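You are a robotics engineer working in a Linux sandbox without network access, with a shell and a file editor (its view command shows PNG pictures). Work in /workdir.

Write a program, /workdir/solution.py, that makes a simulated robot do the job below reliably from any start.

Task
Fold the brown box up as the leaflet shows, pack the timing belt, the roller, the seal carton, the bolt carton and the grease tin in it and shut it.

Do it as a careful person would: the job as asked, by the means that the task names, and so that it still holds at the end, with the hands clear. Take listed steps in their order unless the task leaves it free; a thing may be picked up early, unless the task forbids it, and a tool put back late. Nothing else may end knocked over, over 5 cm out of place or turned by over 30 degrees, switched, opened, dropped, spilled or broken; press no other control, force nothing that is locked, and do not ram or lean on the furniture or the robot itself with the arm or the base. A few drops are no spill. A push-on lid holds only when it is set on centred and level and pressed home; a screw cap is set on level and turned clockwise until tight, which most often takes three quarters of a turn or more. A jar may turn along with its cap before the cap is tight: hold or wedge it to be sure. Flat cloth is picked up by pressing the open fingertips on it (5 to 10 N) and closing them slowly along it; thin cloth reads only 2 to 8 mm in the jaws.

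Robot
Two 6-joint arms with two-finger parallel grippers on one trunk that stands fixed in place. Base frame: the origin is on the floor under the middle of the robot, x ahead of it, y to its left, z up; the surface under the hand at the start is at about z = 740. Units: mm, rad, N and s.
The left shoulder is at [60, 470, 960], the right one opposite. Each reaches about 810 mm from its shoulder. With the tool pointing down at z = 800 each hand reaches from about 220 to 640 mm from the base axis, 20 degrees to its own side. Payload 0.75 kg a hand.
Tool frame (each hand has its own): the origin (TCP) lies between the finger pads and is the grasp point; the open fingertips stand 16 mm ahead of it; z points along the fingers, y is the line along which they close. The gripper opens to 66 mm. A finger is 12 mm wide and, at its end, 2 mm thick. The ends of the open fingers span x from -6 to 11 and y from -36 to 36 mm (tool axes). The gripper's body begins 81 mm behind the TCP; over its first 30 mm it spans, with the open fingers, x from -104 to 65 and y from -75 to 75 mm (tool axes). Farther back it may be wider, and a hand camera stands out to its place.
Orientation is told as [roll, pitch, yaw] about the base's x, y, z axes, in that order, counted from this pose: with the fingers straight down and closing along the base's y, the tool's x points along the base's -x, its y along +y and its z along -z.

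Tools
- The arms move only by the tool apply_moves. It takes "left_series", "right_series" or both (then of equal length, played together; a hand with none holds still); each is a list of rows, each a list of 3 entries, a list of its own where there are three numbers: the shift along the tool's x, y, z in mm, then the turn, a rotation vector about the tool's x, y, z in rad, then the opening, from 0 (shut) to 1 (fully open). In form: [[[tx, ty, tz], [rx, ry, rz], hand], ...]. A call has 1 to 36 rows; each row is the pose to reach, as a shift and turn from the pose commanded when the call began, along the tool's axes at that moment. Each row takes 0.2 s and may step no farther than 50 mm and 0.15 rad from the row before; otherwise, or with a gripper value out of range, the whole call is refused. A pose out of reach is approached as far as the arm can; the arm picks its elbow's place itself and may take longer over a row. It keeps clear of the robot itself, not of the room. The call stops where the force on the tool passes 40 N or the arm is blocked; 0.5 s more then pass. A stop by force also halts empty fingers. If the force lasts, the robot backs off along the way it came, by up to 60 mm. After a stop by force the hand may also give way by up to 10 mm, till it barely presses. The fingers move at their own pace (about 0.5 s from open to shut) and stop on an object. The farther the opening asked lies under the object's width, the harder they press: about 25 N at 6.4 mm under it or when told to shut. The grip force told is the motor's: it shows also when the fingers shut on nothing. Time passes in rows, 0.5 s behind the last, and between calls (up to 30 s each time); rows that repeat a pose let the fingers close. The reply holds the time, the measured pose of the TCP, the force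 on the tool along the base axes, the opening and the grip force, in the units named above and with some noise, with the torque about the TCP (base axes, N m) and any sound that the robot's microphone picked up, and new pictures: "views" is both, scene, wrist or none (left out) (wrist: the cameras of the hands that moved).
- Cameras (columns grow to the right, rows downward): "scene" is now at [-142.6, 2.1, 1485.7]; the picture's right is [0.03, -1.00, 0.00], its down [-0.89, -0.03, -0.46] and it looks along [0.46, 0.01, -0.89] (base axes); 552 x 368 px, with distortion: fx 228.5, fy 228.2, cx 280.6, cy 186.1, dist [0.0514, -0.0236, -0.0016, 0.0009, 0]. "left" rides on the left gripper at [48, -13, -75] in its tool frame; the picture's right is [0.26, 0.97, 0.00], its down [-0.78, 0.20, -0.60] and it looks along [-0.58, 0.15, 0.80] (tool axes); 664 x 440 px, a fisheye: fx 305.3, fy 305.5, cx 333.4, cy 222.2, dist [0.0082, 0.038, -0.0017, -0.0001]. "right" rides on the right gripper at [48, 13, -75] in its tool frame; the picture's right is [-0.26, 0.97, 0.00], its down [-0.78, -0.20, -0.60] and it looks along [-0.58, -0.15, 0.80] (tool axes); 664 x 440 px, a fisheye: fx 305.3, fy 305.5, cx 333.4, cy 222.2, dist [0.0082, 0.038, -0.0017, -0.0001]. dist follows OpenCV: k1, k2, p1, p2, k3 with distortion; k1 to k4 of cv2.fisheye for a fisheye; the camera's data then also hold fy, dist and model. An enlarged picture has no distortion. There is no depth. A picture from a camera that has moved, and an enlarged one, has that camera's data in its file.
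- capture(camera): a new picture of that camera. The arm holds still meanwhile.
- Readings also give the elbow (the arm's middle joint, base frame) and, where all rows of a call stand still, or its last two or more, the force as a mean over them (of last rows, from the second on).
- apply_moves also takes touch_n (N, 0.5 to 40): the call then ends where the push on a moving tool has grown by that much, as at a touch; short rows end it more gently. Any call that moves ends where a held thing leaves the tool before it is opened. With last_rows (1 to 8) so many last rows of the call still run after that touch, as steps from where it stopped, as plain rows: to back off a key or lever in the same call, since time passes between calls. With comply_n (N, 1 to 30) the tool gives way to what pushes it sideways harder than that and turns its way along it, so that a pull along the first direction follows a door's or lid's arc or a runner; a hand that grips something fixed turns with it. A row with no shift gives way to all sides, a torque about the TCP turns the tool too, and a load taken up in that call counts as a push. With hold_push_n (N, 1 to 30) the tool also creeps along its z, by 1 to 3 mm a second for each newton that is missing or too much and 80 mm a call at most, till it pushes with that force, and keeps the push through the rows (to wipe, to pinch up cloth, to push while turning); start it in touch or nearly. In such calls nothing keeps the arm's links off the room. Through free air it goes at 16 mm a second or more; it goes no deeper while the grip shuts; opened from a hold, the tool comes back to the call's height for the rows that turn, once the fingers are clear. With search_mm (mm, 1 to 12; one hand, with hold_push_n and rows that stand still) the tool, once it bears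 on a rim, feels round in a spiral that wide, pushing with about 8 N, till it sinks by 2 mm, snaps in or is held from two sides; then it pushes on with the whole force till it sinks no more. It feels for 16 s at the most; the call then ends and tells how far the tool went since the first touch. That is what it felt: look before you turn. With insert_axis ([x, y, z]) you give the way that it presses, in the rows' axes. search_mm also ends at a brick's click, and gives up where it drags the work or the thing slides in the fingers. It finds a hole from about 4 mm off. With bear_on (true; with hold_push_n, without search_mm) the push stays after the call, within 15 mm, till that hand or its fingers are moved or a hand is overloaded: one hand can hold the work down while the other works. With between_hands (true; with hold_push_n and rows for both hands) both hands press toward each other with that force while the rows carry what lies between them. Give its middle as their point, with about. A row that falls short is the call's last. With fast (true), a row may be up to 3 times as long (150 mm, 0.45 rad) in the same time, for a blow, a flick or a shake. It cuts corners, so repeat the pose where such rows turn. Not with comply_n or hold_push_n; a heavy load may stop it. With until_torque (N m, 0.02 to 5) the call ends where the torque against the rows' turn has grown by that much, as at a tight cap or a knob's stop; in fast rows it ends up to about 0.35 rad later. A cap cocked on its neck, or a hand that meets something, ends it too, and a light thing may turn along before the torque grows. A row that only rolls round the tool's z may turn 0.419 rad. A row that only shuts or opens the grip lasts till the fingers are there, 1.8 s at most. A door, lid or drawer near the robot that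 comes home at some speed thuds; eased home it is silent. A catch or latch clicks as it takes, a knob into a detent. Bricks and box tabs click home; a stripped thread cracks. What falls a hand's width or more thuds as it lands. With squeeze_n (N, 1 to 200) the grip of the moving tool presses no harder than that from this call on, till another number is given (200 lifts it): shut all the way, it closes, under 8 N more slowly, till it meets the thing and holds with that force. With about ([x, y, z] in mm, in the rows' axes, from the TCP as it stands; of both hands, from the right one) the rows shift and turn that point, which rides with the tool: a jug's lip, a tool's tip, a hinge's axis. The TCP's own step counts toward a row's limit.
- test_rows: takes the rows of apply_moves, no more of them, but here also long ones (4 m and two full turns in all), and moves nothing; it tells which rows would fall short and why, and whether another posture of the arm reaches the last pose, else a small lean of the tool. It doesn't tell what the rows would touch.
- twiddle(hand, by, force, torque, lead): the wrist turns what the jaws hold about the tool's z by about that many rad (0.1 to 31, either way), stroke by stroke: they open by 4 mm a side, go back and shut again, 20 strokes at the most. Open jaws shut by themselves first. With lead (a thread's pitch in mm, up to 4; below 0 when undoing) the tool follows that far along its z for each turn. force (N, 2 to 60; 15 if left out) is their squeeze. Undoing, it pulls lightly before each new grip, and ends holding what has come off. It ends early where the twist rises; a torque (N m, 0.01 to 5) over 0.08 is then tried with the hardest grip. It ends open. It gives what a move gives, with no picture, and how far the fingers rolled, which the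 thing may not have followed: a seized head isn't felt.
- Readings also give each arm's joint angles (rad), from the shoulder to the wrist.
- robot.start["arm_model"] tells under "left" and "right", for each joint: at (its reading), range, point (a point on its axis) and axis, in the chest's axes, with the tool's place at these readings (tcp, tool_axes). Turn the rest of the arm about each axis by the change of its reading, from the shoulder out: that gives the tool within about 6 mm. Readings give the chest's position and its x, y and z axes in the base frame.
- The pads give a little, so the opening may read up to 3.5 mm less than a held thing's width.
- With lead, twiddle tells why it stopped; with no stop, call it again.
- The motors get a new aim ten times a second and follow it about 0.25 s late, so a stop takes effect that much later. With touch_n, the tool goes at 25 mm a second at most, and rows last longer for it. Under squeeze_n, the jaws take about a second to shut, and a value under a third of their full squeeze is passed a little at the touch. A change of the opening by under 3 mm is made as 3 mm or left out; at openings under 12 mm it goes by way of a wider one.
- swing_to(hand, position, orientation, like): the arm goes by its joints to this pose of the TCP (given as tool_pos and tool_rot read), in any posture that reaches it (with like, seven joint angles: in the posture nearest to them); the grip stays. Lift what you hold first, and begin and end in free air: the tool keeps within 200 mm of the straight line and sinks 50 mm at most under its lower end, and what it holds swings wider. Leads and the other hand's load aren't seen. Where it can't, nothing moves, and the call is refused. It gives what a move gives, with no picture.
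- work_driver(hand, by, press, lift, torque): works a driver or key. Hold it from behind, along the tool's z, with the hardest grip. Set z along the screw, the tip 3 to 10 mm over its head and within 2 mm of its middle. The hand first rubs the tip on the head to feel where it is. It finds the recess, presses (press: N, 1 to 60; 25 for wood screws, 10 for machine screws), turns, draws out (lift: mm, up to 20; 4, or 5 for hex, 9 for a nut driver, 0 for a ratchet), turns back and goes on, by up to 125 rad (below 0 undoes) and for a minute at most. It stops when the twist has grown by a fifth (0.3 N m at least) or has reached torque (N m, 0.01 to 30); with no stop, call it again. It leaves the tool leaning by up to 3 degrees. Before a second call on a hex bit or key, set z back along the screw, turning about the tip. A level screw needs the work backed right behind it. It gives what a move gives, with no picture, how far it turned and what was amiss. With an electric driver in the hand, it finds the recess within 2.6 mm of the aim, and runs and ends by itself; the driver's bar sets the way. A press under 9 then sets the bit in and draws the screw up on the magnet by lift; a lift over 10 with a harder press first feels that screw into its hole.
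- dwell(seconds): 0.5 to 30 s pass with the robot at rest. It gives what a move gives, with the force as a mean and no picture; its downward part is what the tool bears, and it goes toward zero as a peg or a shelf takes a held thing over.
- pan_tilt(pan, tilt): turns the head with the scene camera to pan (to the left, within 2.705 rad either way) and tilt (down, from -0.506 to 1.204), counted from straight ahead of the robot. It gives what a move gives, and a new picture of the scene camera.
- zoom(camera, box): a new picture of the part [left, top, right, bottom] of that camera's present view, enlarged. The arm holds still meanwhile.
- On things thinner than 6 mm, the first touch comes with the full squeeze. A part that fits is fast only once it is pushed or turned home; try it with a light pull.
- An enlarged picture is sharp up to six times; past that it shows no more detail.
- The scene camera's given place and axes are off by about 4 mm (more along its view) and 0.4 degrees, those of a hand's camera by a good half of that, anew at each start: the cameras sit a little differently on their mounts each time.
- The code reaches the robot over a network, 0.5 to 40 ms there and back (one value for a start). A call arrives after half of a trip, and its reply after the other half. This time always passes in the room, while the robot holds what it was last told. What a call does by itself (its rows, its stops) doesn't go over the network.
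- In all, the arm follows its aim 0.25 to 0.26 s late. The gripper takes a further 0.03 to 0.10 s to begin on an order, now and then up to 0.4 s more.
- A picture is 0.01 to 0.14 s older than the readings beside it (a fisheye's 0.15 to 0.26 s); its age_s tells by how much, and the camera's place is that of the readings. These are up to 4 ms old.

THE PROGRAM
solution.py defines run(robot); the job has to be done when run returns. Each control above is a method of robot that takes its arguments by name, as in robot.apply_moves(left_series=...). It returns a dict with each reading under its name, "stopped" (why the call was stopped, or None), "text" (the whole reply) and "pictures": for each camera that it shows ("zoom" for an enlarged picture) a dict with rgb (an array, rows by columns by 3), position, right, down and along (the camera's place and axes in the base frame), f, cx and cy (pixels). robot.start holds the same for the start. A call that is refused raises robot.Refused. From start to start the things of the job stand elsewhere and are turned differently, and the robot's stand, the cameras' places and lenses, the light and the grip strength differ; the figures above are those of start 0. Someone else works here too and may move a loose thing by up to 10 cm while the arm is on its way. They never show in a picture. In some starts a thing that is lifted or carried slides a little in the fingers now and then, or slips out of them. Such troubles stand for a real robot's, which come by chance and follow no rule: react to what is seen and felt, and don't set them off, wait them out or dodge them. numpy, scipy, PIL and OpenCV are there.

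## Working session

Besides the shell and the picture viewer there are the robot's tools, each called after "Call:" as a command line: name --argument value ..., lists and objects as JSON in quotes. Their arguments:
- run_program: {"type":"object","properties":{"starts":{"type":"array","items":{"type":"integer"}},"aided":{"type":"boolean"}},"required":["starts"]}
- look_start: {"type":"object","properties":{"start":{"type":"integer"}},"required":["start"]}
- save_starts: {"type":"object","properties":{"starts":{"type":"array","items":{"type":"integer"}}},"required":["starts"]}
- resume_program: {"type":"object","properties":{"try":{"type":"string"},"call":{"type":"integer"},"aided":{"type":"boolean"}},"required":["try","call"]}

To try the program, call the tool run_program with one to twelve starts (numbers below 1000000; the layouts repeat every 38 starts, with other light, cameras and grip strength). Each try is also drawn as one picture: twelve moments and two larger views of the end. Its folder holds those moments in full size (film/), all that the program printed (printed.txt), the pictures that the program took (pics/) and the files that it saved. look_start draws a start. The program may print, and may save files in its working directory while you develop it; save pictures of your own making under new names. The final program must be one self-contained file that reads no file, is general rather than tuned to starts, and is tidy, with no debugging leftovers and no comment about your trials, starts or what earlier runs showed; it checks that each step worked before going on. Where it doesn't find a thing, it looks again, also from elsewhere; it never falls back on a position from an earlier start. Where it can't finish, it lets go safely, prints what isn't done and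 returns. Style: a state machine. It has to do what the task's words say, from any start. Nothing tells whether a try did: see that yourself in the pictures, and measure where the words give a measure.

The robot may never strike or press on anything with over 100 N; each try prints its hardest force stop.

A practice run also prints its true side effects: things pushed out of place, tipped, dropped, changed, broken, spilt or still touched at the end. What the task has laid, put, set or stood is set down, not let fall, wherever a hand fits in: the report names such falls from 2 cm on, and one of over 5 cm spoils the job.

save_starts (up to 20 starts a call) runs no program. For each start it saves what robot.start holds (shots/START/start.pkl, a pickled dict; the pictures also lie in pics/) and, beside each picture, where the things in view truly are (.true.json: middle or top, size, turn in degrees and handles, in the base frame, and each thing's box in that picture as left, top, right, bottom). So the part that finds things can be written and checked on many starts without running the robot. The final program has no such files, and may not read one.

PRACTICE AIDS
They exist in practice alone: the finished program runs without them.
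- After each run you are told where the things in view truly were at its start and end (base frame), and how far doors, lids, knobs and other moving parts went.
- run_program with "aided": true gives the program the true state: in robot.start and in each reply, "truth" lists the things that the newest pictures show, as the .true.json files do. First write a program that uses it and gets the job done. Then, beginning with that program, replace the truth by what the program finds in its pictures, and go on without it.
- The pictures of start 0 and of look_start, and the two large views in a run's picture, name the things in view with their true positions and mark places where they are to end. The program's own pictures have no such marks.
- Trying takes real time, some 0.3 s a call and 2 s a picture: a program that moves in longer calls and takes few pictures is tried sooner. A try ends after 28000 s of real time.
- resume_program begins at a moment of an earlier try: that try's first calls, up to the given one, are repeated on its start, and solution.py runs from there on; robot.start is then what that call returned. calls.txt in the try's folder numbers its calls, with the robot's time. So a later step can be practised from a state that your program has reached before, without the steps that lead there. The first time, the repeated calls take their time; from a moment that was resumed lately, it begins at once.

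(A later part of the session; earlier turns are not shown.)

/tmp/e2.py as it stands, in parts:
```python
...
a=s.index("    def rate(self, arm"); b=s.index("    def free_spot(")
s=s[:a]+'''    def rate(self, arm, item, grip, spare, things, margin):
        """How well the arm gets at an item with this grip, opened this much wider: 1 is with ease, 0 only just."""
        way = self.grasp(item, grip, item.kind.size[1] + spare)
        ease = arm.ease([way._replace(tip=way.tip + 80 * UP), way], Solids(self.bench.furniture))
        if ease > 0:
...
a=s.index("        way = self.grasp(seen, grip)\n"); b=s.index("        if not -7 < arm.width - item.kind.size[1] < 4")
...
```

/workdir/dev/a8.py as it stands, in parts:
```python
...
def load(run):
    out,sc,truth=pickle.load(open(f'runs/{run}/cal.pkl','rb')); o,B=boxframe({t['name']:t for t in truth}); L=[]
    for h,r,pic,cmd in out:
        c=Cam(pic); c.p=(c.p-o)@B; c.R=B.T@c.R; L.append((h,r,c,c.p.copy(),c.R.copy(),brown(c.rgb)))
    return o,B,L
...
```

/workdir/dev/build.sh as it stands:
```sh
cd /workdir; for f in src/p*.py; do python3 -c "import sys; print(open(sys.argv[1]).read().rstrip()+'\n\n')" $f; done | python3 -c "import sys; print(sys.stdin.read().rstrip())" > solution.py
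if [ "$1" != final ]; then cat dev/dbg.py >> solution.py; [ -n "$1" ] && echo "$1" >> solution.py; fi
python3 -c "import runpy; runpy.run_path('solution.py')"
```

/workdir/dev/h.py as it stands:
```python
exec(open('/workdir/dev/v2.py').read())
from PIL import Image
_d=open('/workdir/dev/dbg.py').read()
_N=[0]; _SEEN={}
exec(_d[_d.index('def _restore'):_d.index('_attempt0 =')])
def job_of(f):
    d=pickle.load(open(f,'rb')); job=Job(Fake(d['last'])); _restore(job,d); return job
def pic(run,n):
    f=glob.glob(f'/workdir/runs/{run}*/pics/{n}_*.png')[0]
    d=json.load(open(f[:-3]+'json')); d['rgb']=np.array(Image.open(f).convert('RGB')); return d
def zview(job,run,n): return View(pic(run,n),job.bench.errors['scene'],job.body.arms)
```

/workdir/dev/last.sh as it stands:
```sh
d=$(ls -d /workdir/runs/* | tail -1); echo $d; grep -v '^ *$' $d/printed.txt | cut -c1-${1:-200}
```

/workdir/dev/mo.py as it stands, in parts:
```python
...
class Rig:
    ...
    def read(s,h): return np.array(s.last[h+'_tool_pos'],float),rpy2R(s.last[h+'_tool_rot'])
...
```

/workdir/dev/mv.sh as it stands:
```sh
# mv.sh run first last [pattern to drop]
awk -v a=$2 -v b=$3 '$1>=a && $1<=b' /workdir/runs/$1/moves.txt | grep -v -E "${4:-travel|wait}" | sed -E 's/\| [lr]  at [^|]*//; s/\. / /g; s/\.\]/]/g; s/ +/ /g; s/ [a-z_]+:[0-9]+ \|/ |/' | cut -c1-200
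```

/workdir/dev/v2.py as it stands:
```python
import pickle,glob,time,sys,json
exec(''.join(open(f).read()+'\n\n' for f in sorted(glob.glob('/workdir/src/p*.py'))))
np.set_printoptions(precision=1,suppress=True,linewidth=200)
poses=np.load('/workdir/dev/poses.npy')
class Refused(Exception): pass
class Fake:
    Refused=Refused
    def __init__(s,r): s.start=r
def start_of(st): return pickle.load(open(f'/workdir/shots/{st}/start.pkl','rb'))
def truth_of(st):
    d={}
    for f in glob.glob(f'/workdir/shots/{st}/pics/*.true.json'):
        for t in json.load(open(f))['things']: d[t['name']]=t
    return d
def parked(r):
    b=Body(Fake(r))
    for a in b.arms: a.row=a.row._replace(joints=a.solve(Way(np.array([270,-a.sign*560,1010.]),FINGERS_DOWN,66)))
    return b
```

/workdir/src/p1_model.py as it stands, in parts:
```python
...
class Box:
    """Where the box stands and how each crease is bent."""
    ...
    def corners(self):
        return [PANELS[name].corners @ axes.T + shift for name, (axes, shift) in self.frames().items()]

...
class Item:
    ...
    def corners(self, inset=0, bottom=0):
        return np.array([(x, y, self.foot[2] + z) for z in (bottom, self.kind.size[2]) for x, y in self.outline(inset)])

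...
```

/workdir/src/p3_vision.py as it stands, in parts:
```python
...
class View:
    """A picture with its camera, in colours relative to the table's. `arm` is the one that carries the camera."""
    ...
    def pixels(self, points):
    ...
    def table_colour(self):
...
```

```bash
cd /workdir; sh dev/mv.sh 086_start13 864 1000 'xxx' | sed -E 's/ (fs|ffe|ns|nfe|fw|wt|iw|flap)=[0-9]+//g'; ls runs/086_start13/pics | grep png | sort -n | tail -26 | tr '\n' ' '; cat > dev/mont.py <<'EOF'
import sys,glob
from PIL import Image
run=sys.argv[1]; fs=sorted(glob.glob(f'/workdir/runs/{run}*/pics/*.png'),key=lambda f:int(f.split('/')[-1].split('_')[0]))
sel=[fs[int(i)] for i in sys.argv[2:]]; print([f.split('/')[-1] for f in sel])
n=len(sel); c=2 if n<=4 else 3; w=1320//c; h=w*2//3
W=Image.new('RGB',(w*c,h*((n+c-1)//c)))
for i,f in enumerate(sel): W.paste(Image.open(f).resize((w,h)),(w*(i%c),h*(i//c)))
W.save('/tmp/a.png')
EOF
```

```text
864 travel:508 approach:1101 | r* at [273 -44 72] err [-2.8 -3.8 -6.8] push [0 0 0] F [-1 -3 2] w 21.7/22 g 0 # fbe=76 nbe=74 nw=88
866 descend:528 steady:1383 | r* at [273 -44 62] err [-3.5 -2.9 -6.3] push [0 0 0] F [-0 0 2] w 21.7/22 g 0 # fbe=76 nbe=74 nw=88
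868 descend:528 steady:1383 | r* at [276 -41 57] err [-3.2 -4.8 -7.5] push [0 0 0] F [-2 -2 1] w 21.7/22 g 0 # fbe=76 nbe=74 nw=88
870 descend:528 steady:1383 | r* at [276 -40 47] err [-1.2 -4.4 -6.8] push [0 0 0] F [-1 -2 1] w 21.7/22 g 0 # fbe=76 nbe=74 nw=88
872 steady:1384 | r* at [275 -39 39] err [-1.3 -3.9 -7.6] push [ 0 0 -10] F [ 0 1 12] w 2.2/0 g 16 # fbe=76 nbe=74 nw=88
874 travel:508 peer:1150 | l* at [392 265 90] err [-2.6 3 -5.4] push [0 0 0] F [-3 2 1] w 65.7/66 g 0 
877 wait:511 wrist:983 | l* at [392 265 90] err [-2.2 2.7 -5.6] push [0 0 0] F [-2 2 0] w 65.7/66 g 0 
879 travel:508 approach:1101 | l* at [294 256 70] err [-0.5 1.8 -1.5] push [0 0 0] F [ 2 -2 -2] w 25.8/26 g 0 
881 approach:1103 lift_lid:1396 | l* at [294 256 22] err [-0.7 2.6 -1.8] push [0 0 0] F [-0 0 2] w 25.8/26 g 0 
883 settle:521 lift_lid:1397 | l* at [294 256 22] err [-0.9 1.5 -2.7] push [ 0 -1 1] F [2 0 1] w 25.8/26 g 0 
885 settle:521 lift_lid:1397 | l* at [294 256 22] err [-1 1.5 -2.7] push [ 0 -2 4] F [ 0 -0 0] w 25.8/26 g 0 
887 settle:521 lift_lid:1397 | l* at [294 256 22] err [-1.5 0.6 -2.7] push [ 0 -2 7] F [0 0 0] w 25.8/26 g 0 
889 settle:521 lift_lid:1397 | l* at [294 256 22] err [-1 0.2 -2.7] push [ 1 -2 10] F [ 1 0 -0] w 25.8/26 g 0 
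891 lift_lid:1398 | l* at [294 256 22] err [-1.2 0.8 -3.1] push [0 0 0] F [ 2 -2 4] w 2.2/0 g 13 
893 lift_lid:1399 | l* at [287 131 160] err [ -0.3 6.7 -10 ] push [0 0 1] F [-1 6 -6] w 2.5/0 g 12 
895 wait:511 lift_lid:1400 | l* at [287 131 160] err [-0.3 5.7 -9.7] push [0 0 1] F [-2 5 -5] w 2.2/0 g 11 
897 lift_lid:1401 | l* at [292 218 106] err [-4.6 -2.5 -2.7] push [0 0 0] F [ 3 -5 -4] w 2.4/0 g 12 
899 lift_off:1108 lift_lid:1402 | l* at [288 216 200] err [-1 1.1 -4.3] push [0 0 0] F [-0 -1 -1] w 26.5/26 g 0 
901 travel:508 park:1115 | l* at [280 500 280] err [-2.2 -0.3 -0.1] push [0 0 0] F [ 3 -1 1] w 65.9/66 g 0 
904 travel:508 swing_lid:1417 | l* at [389 337 37] err [-4 1.8 -5.1] push [0 0 0] F [2 1 1] w 0.0/0 g 20 
906 swing_lid:1418 | l* at [375 -2 110] err [58.4 30 66.7] push [-0 -1 -1] F [ 3 -2 2] w 0.0/0 g 0 # l=93 nbe=100 nw=91
908 withdraw:1126 | l* at [431 49 197] err [-3.8 -0.7 2 ] push [0 0 0] F [ 4 -3 -0] w 0.0/0 g 0 # l=85 nbe=87 nw=88
910 withdraw:1126 | r* at [284 -94 90] err [-0.6 0.2 2.7] push [0 0 0] F [ 2 3 -2] w 19.0/19 g 0 # l=85 fwg=87 nw=88
912 travel:508 park:1115 | l* at [280 500 280] err [ 0.2 -0.9 6.6] push [0 0 0] F [ 2 -0 1] w 65.9/66 g 0 # nbe=87
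914 travel:508 park:1115 | r* at [ 280 -500 280] err [1.5 1.9 2.3] push [0 0 0] F [ 1 0 -2] w 65.9/66 g 0 # nw=88
916 | r* at [ 280 -500 280] err [1.6 1.8 2.5] push [0 0 0] F [ 1 1 -2] w 65.9/66 g 0 # nw=88
967_zoom.png 969_zoom.png 971_zoom.png 972_zoom.png 973_left.png 974_zoom.png 976_zoom.png 978_zoom.png 980_zoom.png 982_zoom.png 984_zoom.png 986_zoom.png 988_zoom.png 990_zoom.png 993_zoom.png 995_zoom.png 997_zoom.png 999_zoom.png 1000_zoom.png 1002_zoom.png 1004_zoom.png 1006_zoom.png 1008_zoom.png 1010_zoom.png 1012_zoom.png 1014_zoom.png 
```

```bash
cd /workdir; python3 dev/mont.py 086 -13 -11 -8 -6 -5 -1
```

```text
['990_zoom.png', '995_zoom.png', '1000_zoom.png', '1004_zoom.png', '1006_zoom.png', '1014_zoom.png']
```

View /tmp/a.png

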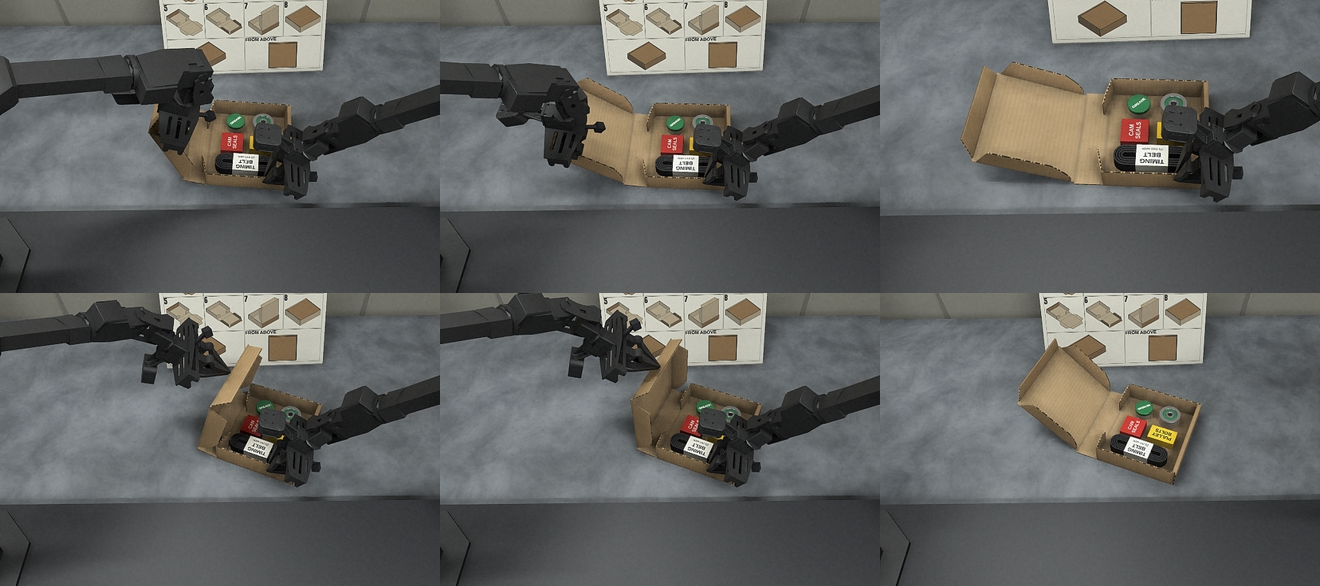

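```bash
cd /workdir; grep -l "== fold the near back ear" runs/*/printed.txt | tail -5; f=$(grep -l "== fold the far back ear" runs/*/printed.txt | tail -1); grep -v '^ *$' $f | grep -A14 "== fold the near back" | cut -c1-140 | head -40; d=$(dirname $f); grep turn_ear $d/moves.txt | head -14 | sed -E 's/\| [lr]  at [^|#]*//; s/\. / /g; s/ +/ /g; s/ [a-z_]+:[0-9]+ \|/ |/' | cut -c1-170; grep -n "def ear" -A28 dev/fold.py | cut -c1-200
```

```text
runs/074_start13/printed.txt
== fold the near back ear in @call 214 t=385
  look5[216] s q=0.98 at [393.4 -63.5   0.7] err [4.6 4.9 0.5] fbe=-0/-40
  look6[223] l q=0.99 at [394.  -63.1   0.7] err [4.6 4.5 0.4] fbe=-0/-40 nbe=-34/-34
  look7[240] l q=0.99 at [393.9 -62.8   0.6] err [4.3 4.6 0.3] fbe=-0/-40 ns=89/82 nbe=88/87
== fold the near front ear in @call 243 t=443
  look8[245] s q=0.98 at [394.5 -62.1   0.7] err [4.3 4.7 0.7] fbe=-0/-40 ns=88/82
  look9[252] r q=0.99 at [388.9 -62.    1.5] err [4.5 4.6 0.6] fbe=-0/-40 nfe=-35/-34 nbe=88/80
  look10[269] r q=0.99 at [389.  -62.2   1.4] err [4.6 4.6 0.5] fbe=-0/-40 nfe=88/116 nbe=88/75
== fold the far back ear in @call 272 t=500
  look11[274] s q=0.98 at [388.8 -62.4   1.4] err [4.4 4.8 0.5] fbe=-0/-40 nbe=88/75
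  look12[281] l q=0.99 at [389.4 -61.8   1.4] err [4.8 4.6 0.5] fbe=-40/-40 nbe=88/75
  look13[299] l q=0.99 at [389.7 -61.6   1.4] err [4.3 4.8 0.5] fs=92/83 fbe=81/86 nbe=88/75
== fold the far front ear in @call 302 t=561
  look14[304] s q=0.99 at [389.7 -61.2   1.5] err [4.3 4.8 0.4] nbe=88/75
  look15[311] r q=0.99 at [392.  -61.8   1.4] err [4.8 4.6 0.6] ffe=-41/-40 nbe=88/73
224 travel:502 approach:1064 | l* at [278 48 70.] err [2 0.6 1.3] push [0 0 0.] F [ 2 -3 -2.] w 65.9/66 g 0 
225 approach:1066 turn_ear:1279 | l* at [278 48 17.] err [-0.1 1 0.3] push [0 0 0.] F [0 0 2.] w 65.9/66 g 0 
226 turn_ear:1282 | l* at [292 56 17.] err [ 2.1 -0.5 0.6] push [0 0 0.] F [-2 1 1.] w 65.9/66 g 0 
227 turn_ear:1285 | l* at [321 68 17.] err [-0.6 -1 0.8] push [0 0 0.] F [-3 2 2.] w 65.9/66 g 0 
228 turn_ear:1285 | l* at [342 65 16.] err [ 0.8 -1.4 1.3] push [ 1 -0 0.] F [-3 2 1.] w 65.9/66 g 0 
229 turn_ear:1285 | l* at [362 46 15.] err [ 0.7 -1.1 2.1] push [ 1 -2 0.] F [-2 3 1.] w 65.9/66 g 0 
230 turn_ear:1285 | l* at [367 18 12.] err [-1.2 -3.2 3.2] push [-1 -2 0.] F [-2 4 2.] w 65.9/66 g 0 
231 turn_ear:1285 | l* at [362 5 11.] err [-4.3 -5.1 1.9] push [-2 -2 0.] F [-0 4 2.] w 65.9/66 g 0 
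232 turn_ear:1285 | l* at [359 -1 11.] err [-4.9 -5.7 1.3] push [-2 -2 0.] F [-2 4 2.] w 65.9/66 g 0 
233 turn_ear:1285 | l* at [357 -4 12.] err [-5.5 -4.7 0.7] push [-2 -2 0.] F [-2 3 2.] w 65.9/66 g 0 
234 wait:505 turn_ear:1288 | l* at [357 -4 12.] err [-6 -5.3 0.8] push [-2 -2 0.] F [-1 2 1.] w 65.9/66 g 0 
235 turn_ear:1292 | l* at [366 8 14.] err [-2.3 -4.4 0.3] push [-1 -1 0.] F [ 3 -3 -3.] w 65.9/66 g 0 
236 turn_ear:1292 | l* at [364 44 16.] err [ 2.2 -1.4 0.7] push [0 0 0.] F [ 2 -3 -3.] w 65.9/66 g 0 
237 turn_ear:1294 | l* at [364 74 74.] err [ 1.3 -2.4 1.9] push [0 0 0.] F [ 3 -2 -2.] w 65.9/66 g 0 
73:def ear(L,h,sx,sy,top,a0=-18,lean=30,r=45,z=17):
74-    b=L.b; Q=aimQ(L,(-sy,0,0),(0,sy*lean,0)); side=-sx*sy; H=np.array([sx*103.,sy*88.2,z])
75-    def ax(a): a=np.radians(a); return L.B@[-sx*np.sin(a),sy*np.cos(a),0],L.B@[-sx*np.cos(a),-sy*np.sin(a),0]
76-    def gap(a): a=np.radians(a); return 1.5+4.2*abs(np.sin(a))+2*max(0,-np.cos(a))
77-    def at(a,m=0): e,n=ax(a); return L.W(*H)+r*e-gap(a)*n-UP*np.interp(a,[40,140],[0,4]),n*.13*moment(a,m)/r*1000
78-    def now(): v=(b.tip(h,side)-L.W(*H))@L.B; a=np.degrees(np.arctan2(-sx*v[0],sy*v[1])); R=np.hypot(v[0],v[1]); return np.array([a+np.degrees(gap(a+8)/R),R,v[2]])
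79-    def go(A,m=0): b.go(h,*[(at(a,m)[0]+bias,Q,66,at(a,m)[1]) for a in A],side=side)
80-    t=L.W(sx*(118+60*np.sin(np.radians(max(0,-a0)))),sy*(88+r*np.cos(np.radians(a0))),z); L.hop(h,t,Q,66,side,z=65); bias=t-b.tip(h,side); a0-=4; go([a0])
81-    for a1 in (0,30,70,top-38,top-18,top-6,top):
82-        go(np.linspace(a0,a1,int((a1-a0)/9)+2)[1:]); a0=a1; e=at(a1)[0]-b.tip(h,side); u,n=ax(a1)
83-        a1 in(0,top) and print('ear',a1,now(),np.array(b.last[h+'_ft_force'])@L.B,angs(b)); bias=bias+.8*e-.5*u*(e@u)
84-    b.wait(h,2); rest=.64*(top-15)
85-    for a1 in (top-25,rest-12):
86-        bias=bias*.3; go(np.linspace(a0,a1,5)[1:],top); a0=a1
87-    b.go(h,(at(a0)[0]-Q[:,2]*65,Q,66,Z3),side=side); print('off',angs(b))
88-
89-def chain(A,r):
90-    """mid-plane point r along the inner wall and the wall's direction, in (Y, z)"""
91-    a=np.radians(np.cumsum(A)); e=np.c_[-np.cos(a),np.sin(a)]; return np.array([-91.6,1.5])+np.array([48.1,6.7,r])@e,np.degrees(a[2])
92-def front(L,h,X=0):
93-    b=L.b; th=L.ang('wall top',6)+L.ang('inner wall',13); bias=np.zeros(3)
94-    def pose(A,lean,w,c,F,extra=0):
95-        E,a=chain(A,45.9); t=np.radians(a); n=np.array([np.sin(t),np.cos(t)]); f=np.radians(max(a,90+23-lean) if a<100 else a)
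96-        p=E-1.5*n-c*np.array([-np.cos(f),np.sin(f)])-np.array([np.interp(a,[150,200],[2,0]),0]); p[1]=max(p[1],3)
97-        return L.W(X,*p)+bias,aimQ(L,(0,1,0),(0,-lean,0)),w,L.B@np.r_[0,F*n+[extra,0]]
98-    def go(*S):
99-        assert b.go(h,*[pose(*e) for e in S],side=1,step=8,turn=.06) or print(angs(b)); e=pose(*S[-1])[0]-bias-b.tip(h,1)
100-        print(S[-1][0],'err',e@L.B,'F',np.array(b.last[h+'_ft_force'])@L.B,'w',b.last[h+'_grip_width'],angs(b)); return e
101-    A0=(0,th/2,th/2); t,Q,w,F=pose(A0,46,0,9,0); L.hop(h,t-L.B[:,1]*12,Q,0,1,z=60)
```

```bash
cd /workdir; sh dev/build.sh "STOP_AT='bend the inner wall'; MAX_FAIL=2; FILM=1" && echo built
```

```text
built
```

Call:
resume_program --try "074_start13" --call 214 --aided true

```text
start 13: the program ran to its end; ended at 625 s after 226 calls; force stops 0; side effects: none; picture: runs/087_start13/film.png
truly, at the start (base frame, mm): brown box middle [442.0, -35.0, 741.0], turned 11.0 degrees; timing belt middle [571.0, -476.0, 753.0], turned 46.0 degrees; brown box inside top [442.0, -34.0, 743.0], turned 11.0 degrees; roller middle [442.0, -368.0, 753.0], turned -108.0 degrees; seal carton middle [327.0, 390.0, 751.0], turned -64.0 degrees; bolt carton middle [462.0, 466.0, 752.0], turned 13.0 degrees; grease tin middle [612.0, 274.0, 752.0], turned -44.0 degrees; brown box left lid wing middle [284.0, 167.0, 741.0], turned to 0.0 degrees (shut 90.0, open 0.0); brown box lid middle [398.0, 187.0, 741.0], turned to 0.0 degrees (shut 90.0, open 0.0); brown box left back ear middle [296.0, 53.0, 741.0], turned to 0.0 degrees (shut 90.0, open 0.0); brown box back wall middle [419.0, 78.0, 741.0], turned to -0.0 degrees (shut 90.0, open 0.0); brown box left side middle [319.0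, -60.0, 741.0], turned to 0.0 degrees (shut 90.0, open 0.0); brown box lid flap middle [377.0, 291.0, 741.0], turned to 0.0 degrees (shut 90.0, open 0.0); brown box left front ear middle [342.0, -175.0, 741.0], turned to -0.0 degrees (shut 90.0, open 0.0); brown box right lid wing middle [511.0, 212.0, 741.0], turned to 0.0 degrees (shut 90.0, open 0.0); brown box right back ear middle [543.0, 102.0, 741.0], turned to 0.0 degrees (shut 90.0, open 0.0)
truly, at the end (base frame, mm): brown box middle [392.0, -65.0, 742.0], turned 1.0 degrees; timing belt middle [571.0, -476.0, 753.0], turned 46.0 degrees; brown box inside top [392.0, -63.0, 743.0], turned 1.0 degrees; roller middle [408.0, -465.0, 753.0], turned -107.0 degrees; seal carton middle [327.0, 390.0, 751.0], turned -64.0 degrees; bolt carton middle [462.0, 466.0, 752.0], turned 13.0 degrees; grease tin middle [612.0, 274.0, 752.0], turned -44.0 degrees; brown box left back ear middle [315.0, 26.0, 766.0], turned to 79.6 degrees (shut 90.0, open 0.0); brown box back wall middle [389.0, 51.0, 742.0], turned to 0.2 degrees (shut 90.0, open 0.0); brown box right back ear middle [464.0, 26.0, 765.0], turned to 88.7 degrees (shut 90.0, open 0.0); brown box left side middle [290.0, -67.0, 766.0], turned to 89.3 degrees (shut 90.0, open 0.0); brown box right side middle [494.0, -62.0, 766.0], turned to 90.3 degrees (shut 90.0, open 0.0); brown box left front ear middle [322.0, -155.0, 766.0], turned to 88.9 degrees (shut 90.0, open 0.0); brown box right front ear middle [467.0, -154.0, 765.0], turned to 85.4 degrees (shut 90.0, open 0.0); brown box front wall middle [395.0, -181.0, 742.0], turned to -0.0 degrees (shut 90.0, open 0.0); brown box lid middle [387.0, 161.0, 742.0], turned to -0.2 degrees (shut 90.0, open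 0.0)
truly, parts that move: brown box left lid wing turns from 90 (shut) to 0 (open) degrees: 0 at the start, 0 to 0.2 on the way, 0.2 at the end; brown box lid turns from 90 (shut) to 0 (open) degrees: 0 at the start, -0.3 to 0 on the way, -0.2 at the end; brown box left back ear turns from 90 (shut) to 0 (open) degrees: 0 at the start, -71.3 to 157.7 on the way, 79.6 at the end; brown box back wall turns from 90 (shut) to 0 (open) degrees: -0 at the start, -0 to 0.3 on the way, 0.2 at the end; brown box left side turns from 90 (shut) to 0 (open) degrees: 0 at the start, 0 to 158.9 on the way, 89.3 at the end; brown box lid flap turns from 90 (shut) to 0 (open) degrees: 0 at the start, 0 to 0.3 on the way, 0.2 at the end; brown box left front ear turns from 90 (shut) to 0 (open) degrees: -0 at the start, -71.3 to 157 on the way, 88.9 at the end; brown box right lid wing turns from 90 (shut) to 0 (open) degrees: 0 at the start, 0 to 0.2 on the way, 0.2 at the end
```

```bash
cd /workdir; sh dev/last.sh 120 | grep -v spot; grep turn_ear runs/087_start13/moves.txt | grep -v -E 'travel|approach' | sed -E 's/\| [lr]  at [^|#]*//; s/\. / /g; s/ +/ /g; s/ [a-z_]+:[0-9]+//g; s/w 6[0-9.]+\/66 g [0-9]//' | cut -c1-150 | head -52
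```

```text
/workdir/runs/087_start13
restored /workdir/runs/074_start13/st_385.3_273.pkl 385.3
== fold the near back ear in @call 216 t=386
  look0[219] s q=0.98 at [393.4 -63.5   0.7] err [4.6 4.9 0.6] fbe=-0/-40
  look1[232] l q=0.99 at [393.6 -63.4   0.7] err [4.4 4.6 0.7] fbe=-0/-40 nbe=-34/-34
  look2[265] l q=0.99 at [393.8 -63.3   0.6] err [4.4 4.1 0.4] fbe=-0/-40 nbe=88/89
== fold the near front ear in @call 271 t=445
  look3[274] s q=0.98 at [394.3 -62.5   0.7] err [4.5 4.7 0.7] fbe=-0/-40
  look4[287] r q=0.99 at [389.6 -62.1   1.4] err [4.8 4.9 0.8] fbe=-0/-40 nfe=-36/-34
  look5[320] r q=1.00 at [389.4 -62.    1.4] err [4.8 4.6 0.5] fbe=-0/-40 nfe=88/111 nbe=88/75
== fold the far back ear in @call 326 t=502
  look6[329] s q=0.98 at [389.5 -62.5   1.3] err [4.3 4.7 0.7] fbe=-0/-40 nbe=88/74
  look7[342] l q=0.99 at [390.2 -62.    1.4] err [4.8 4.6 0.5] fbe=-40/-40 nbe=88/74
  look8[377] l q=0.99 at [390.5 -61.5   1.4] err [4.7 4.5 0.7] fs=92/83 fbe=86/89 nbe=88/74
== fold the far front ear in @call 383 t=565
  look9[386] s q=0.99 at [390.3 -61.4   1.4] err [4.5 4.6 0.7] nbe=88/74
  look10[399] r q=0.99 at [395.1 -61.4   1.1] err [4.5 4.8 0.6] ffe=-41/-40 nbe=88/79
  look11[434] r q=0.99 at [396.7 -59.9   1.9] err [4.5 4.7 0.6] ffe=105/114 nbe=88/79
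== bend the inner wall @call 440 t=625
Not done: bend the inner wall, lock the front wall, raise the far wing, raise the near wing, raise the flap, slide the b
final fs=90 ffe=85 fbe=89 ns=89 nfe=89 nbe=80
238 | l* at [290 56 17.] err [2 0.5 1 ] push [0 0 0.] F [-1 2 2.]  # fs=91 ns=90 nfe=-34 nbe=-34
240 | l* at [320 68 17.] err [ 1.2 -1.3 1.3] push [0 0 0.] F [-2 2 0.]  # fs=91 ns=90 nfe=-34 nbe=-2
242 | l* at [340 65 16.] err [ 0.8 -0.7 2.9] push [ 1 -0 0.] F [-3 3 2.]  # fs=91 ns=90 nfe=-34 nbe=28
244 | l* at [362 45 13.] err [ 1.5 -1.5 3 ] push [ 1 -2 0.] F [-2 2 2.]  # fs=91 ns=90 nfe=-34 nbe=74
246 | l* at [365 15 11.] err [-2.9 -4.7 2.2] push [-1 -2 0.] F [-1 2 2.]  # fs=91 ns=88 nfe=-34 nbe=122
248 | l* at [361 4 11.] err [-5.1 -5 2.3] push [-2 -2 0.] F [-3 3 1.]  # fs=91 ffe=-40 ns=83 nfe=-34 nbe=139
250 | l* at [357 -3 11.] err [-5.3 -5.7 1.5] push [-2 -2 0.] F [-2 4 2.]  # fs=91 ffe=-40 ns=82 nfe=-34 nbe=152
252 | l* at [355 -5 12.] err [-5.1 -6.3 1 ] push [-2 -2 0.] F [-3 4 2.]  # fs=91 ffe=-40 ns=82 nfe=-34 nbe=158
254 | l* at [355 -5 12.] err [-5 -6.7 1 ] push [-2 -2 0.] F [-3 3 0.]  # fs=91 ffe=-40 ns=82 nfe=-34 nbe=158
256 | l* at [365 6 13.] err [-3.9 -4.4 -0.7] push [-1 -1 0.] F [ 3 -3 -3.]  # fs=91 ffe=-40 ns=82 nfe=-34 nbe=131
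258 | l* at [364 43 16.] err [ 1.7 -2.2 -0.3] push [0 0 0.] F [ 3 -3 -3.]  # fs=91 fbe=-40 ns=82 nfe=-34 nbe=89
260 | l* at [364 72 73.] err [ 1.2 -1.7 1.4] push [0 0 0.] F [ 3 -2 -2.]  # fs=91 ns=82 nfe=-34 nbe=89
293 | r* at [ 290 -186 16.] err [1.4 3.2 1.3] push [0 0 0.] F [-3 -2 1.]  # fs=91 fbe=-40 ns=92 nfe=-34 nbe=84
295 | r* at [ 321 -198 16.] err [-0.3 3.8 1.2] push [0 0 0.] F [-2 -0 1.]  # fs=91 fbe=-40 ns=92 nfe=-3 nbe=84
297 | r* at [ 342 -194 16.] err [-0.6 3.9 1.5] push [1 1 0.] F [-3 -2 2.]  # fs=91 fbe=-40 ns=92 nfe=28 nbe=84
299 | r* at [ 363 -174 14.] err [-1.6 1.7 1.2] push [1 2 0.] F [-5 -6 3.]  # fs=91 fbe=-40 ns=92 nfe=66 nbe=84
301 | r* at [ 367 -146 13.] err [-1.7 5.7 0.1] push [-1 2 0.] F [-2 -2 2.]  # fs=91 fbe=-40 ns=92 nfe=112 nbe=76
303 | r* at [ 363 -135 13.] err [-3.1 4.7 0.4] push [-2 2 0.] F [-1 -3 2.]  # fs=91 fbe=-40 ns=92 nfe=130 nbe=76
305 | r* at [ 358 -127 13.] err [-4.7 6.5 0.8] push [-2 2 0.] F [-2 -4 2.]  # fs=91 fbe=-40 ns=92 nfe=152 nbe=76
307 | r* at [ 356 -125 12.] err [-4.3 6.2 1.5] push [-2 2 0.] F [-0 -2 1.]  # fs=91 fbe=-40 ns=92 nfe=157 nbe=76
309 | r* at [ 356 -125 12.] err [-4.1 6.6 1.5] push [-2 2 0.] F [ 0 -2 2.]  # fs=91 fbe=-40 ns=92 nfe=157 nbe=76
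311 | r* at [ 365 -137 14.] err [-3 5.5 0.2] push [-1 1 0.] F [ 2 1 -2.]  # fs=91 fbe=-40 ns=92 nfe=125 nbe=76
313 | r* at [ 363 -172 16.] err [0.2 4.6 1.8] push [0 0 0.] F [ 3 2 -2.]  # fs=91 fbe=-40 ns=92 nfe=111 nbe=75
315 | r* at [ 364 -201 74.] err [0.6 2.2 2.7] push [0 0 0.] F [ 2 1 -2.]  # fs=91 fbe=-40 ns=92 nfe=111 nbe=75
350 | l* at [492 60 16.] err [-0.2 -1.6 -3.5] push [0 0 0.] F [ 5 -3 -2.]  # fs=91 fbe=-40 ns=90 nfe=89 nbe=74
352 | l* at [459 74 16.] err [ 2.5 -0.6 -0.7] push [0 0 0.] F [ 3 -2 -2.]  # fs=91 fbe=-4 ns=90 nfe=89
354 | l* at [436 69 17.] err [-0.5 -1.7 -0.9] push [-1 -1 0.] F [ 5 -3 -2.]  # fs=91 fbe=34 ns=90 nfe=89
356 | l* at [417 49 17.] err [-1.7 -4.5 1.1] push [-1 -2 0.] F [-2 3 1.]  # fs=91 fbe=77 ns=90 nfe=89 nbe=74
358 | l* at [415 21 13.] err [ 0.2 -2.7 3.1] push [ 1 -2 0.] F [-3 3 1.]  # fs=89 fbe=113 ns=90 nfe=89 nbe=74
360 | l* at [422 5 10.] err [ 2.2 -0.4 2.8] push [ 2 -2 0.] F [-4 4 1.]  # fs=87 fbe=136 ns=90 nfe=89 nbe=74
362 | l* at [427 -3 10.] err [4.3 0.4 3.3] push [ 2 -2 0.] F [-3 4 0.]  # fs=83 fbe=151 ns=90 nfe=89 nbe=74
364 | l* at [429 -6 10.] err [5.4 1.9 3.5] push [ 3 -1 0.] F [-4 4 1.]  # fs=83 fbe=157 ns=90 nfe=89 nbe=74
366 | l* at [429 -6 10.] err [5.6 1.7 3.5] push [ 3 -1 0.] F [-3 2 2.]  # fs=83 fbe=157 ns=90 nfe=89 nbe=74
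368 | l* at [417 7 13.] err [ 2.4 -0.5 -1.4] push [ 1 -1 0.] F [ 4 -4 -2.]  # fs=83 fbe=127 ns=90 nfe=89 nbe=74
370 | l* at [415 45 15.] err [-0.2 -0.4 -1.2] push [0 0 0.] F [ 4 -3 -2.]  # fs=83 fbe=89 ns=90 nfe=89 nbe=74
372 | l* at [415 74 73.] err [ 0.1 -2.2 -0.1] push [0 0 0.] F [ 3 -3 -2.]  # fs=83 fbe=89 ns=90 nfe=89 nbe=74
407 | r* at [ 503 -179 19.] err [ 0.6 3.8 -2.5] push [0 0 0.] F [ 4 1 -3.]  # fs=92 ffe=-40 fbe=89 ns=92 nbe=79
409 | r* at [ 470 -195 19.] err [ 0.9 2.9 -0.6] push [0 0 0.] F [ 4 2 -3.]  # fs=92 ffe=-4 fbe=89 ns=92 nbe=79
411 | r* at [ 448 -192 18.] err [-0.1 4.1 -0.5] push [-1 0 0.] F [ 5 1 -2.]  # fs=92 ffe=30 fbe=89 ns=92 nbe=79
413 | r* at [ 427 -173 17.] err [0.6 3.9 0.2] push [-1 2 0.] F [ 4 1 -3.]  # ffe=69 fbe=89 ns=92 nfe=89 nbe=79
415 | r* at [ 422 -147 15.] err [0.3 4.5 1.3] push [1 2 0.] F [-4 -3 2.]  # ffe=106 fbe=90 ns=92 nfe=89 nbe=79
417 | r* at [ 426 -133 13.] err [0.3 3.9 2.5] push [1 2 0.] F [-3 -3 1.]  # fs=92 ffe=122 fbe=91 nfe=89 nbe=79
419 | r* at [ 431 -124 11.] err [-0 3.3 2.9] push [2 2 0.] F [-4 -2 2.]  # fs=92 ffe=140 fbe=91 nfe=89 nbe=79
421 | r* at [ 435 -120 10.] err [0.7 2.8 3.8] push [2 2 0.] F [-3 -3 2.]  # fs=92 ffe=152 fbe=91 nfe=89 nbe=79
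423 | r* at [ 435 -120 10.] err [1 3.1 3.7] push [2 2 0.] F [-3 -3 3.]  # fs=92 ffe=153 fbe=91 nfe=89 nbe=79
425 | r* at [ 424 -134 13.] err [-1.3 6.7 1.9] push [1 1 0.] F [ 4 3 -2.]  # ffe=121 fbe=91 ns=92 nfe=89 nbe=79
427 | r* at [ 427 -170 15.] err [-0.3 3.5 1.3] push [0 0 0.] F [ 3 2 -3.]  # ffe=114 fbe=91 ns=92 nfe=89 nbe=79
429 | r* at [ 427 -199 73.] err [ 0.7 2.3 -0.3] push [0 0 0.] F [ 3 1 -2.]  # fs=92 ffe=114 fbe=91 ns=92 nbe=79
```

```bash
cd /workdir; cat >> dev/h.py <<'EOF'
def load_look(run,k):
    d=pickle.load(open(glob.glob(f'/workdir/runs/{run}*/look{k:03d}.pkl')[0],'rb')); views=[]
    for x in d['views']:
        v=View.__new__(View); v.__dict__.update(x); v.rgb=cv2.imdecode(x['rgb'],1); v.free=np.float32(cv2.imdecode(x['free'],0))
        v.arm=None if x['name']=='scene' else type('A',(),dict(sign=1 if x['name']=='right' else -1,name=x['name']))()
        v.colours=cv2.GaussianBlur(v.rgb.astype(np.float32),(0,0),0.6); v.colours/=v.table_colour(); views.append(v)
    d['views']=views; d['box']=Box(*d['got'][0],d['got'][1]); d['before']=Box(*d['place'],d['angles']); return d
def overlay(v,box,size=(660,440)):
    im=cv2.resize(v.rgb,None,fx=2,fy=2,interpolation=cv2.INTER_CUBIC)
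    if box:
        for c in box.corners():
            for p in v.pixels(c): 
                if np.abs(p).max()<2000: cv2.circle(im,tuple(np.int32(p*2+.5).tolist()),2,(0,255,0),-1)
    return cv2.resize(im,size,interpolation=cv2.INTER_AREA)
EOF
cat > /tmp/t1.py <<'EOF'
exec(open('/workdir/dev/h.py').read())
rows=[]
for k in (2,8):
    d=load_look('087',k); rows.append(np.hstack([overlay(v,None) for v in d['views']]))
Image.fromarray(np.vstack(rows)).save('/tmp/a.png')
EOF
python3 /tmp/t1.py
```

```text
(no output)
```

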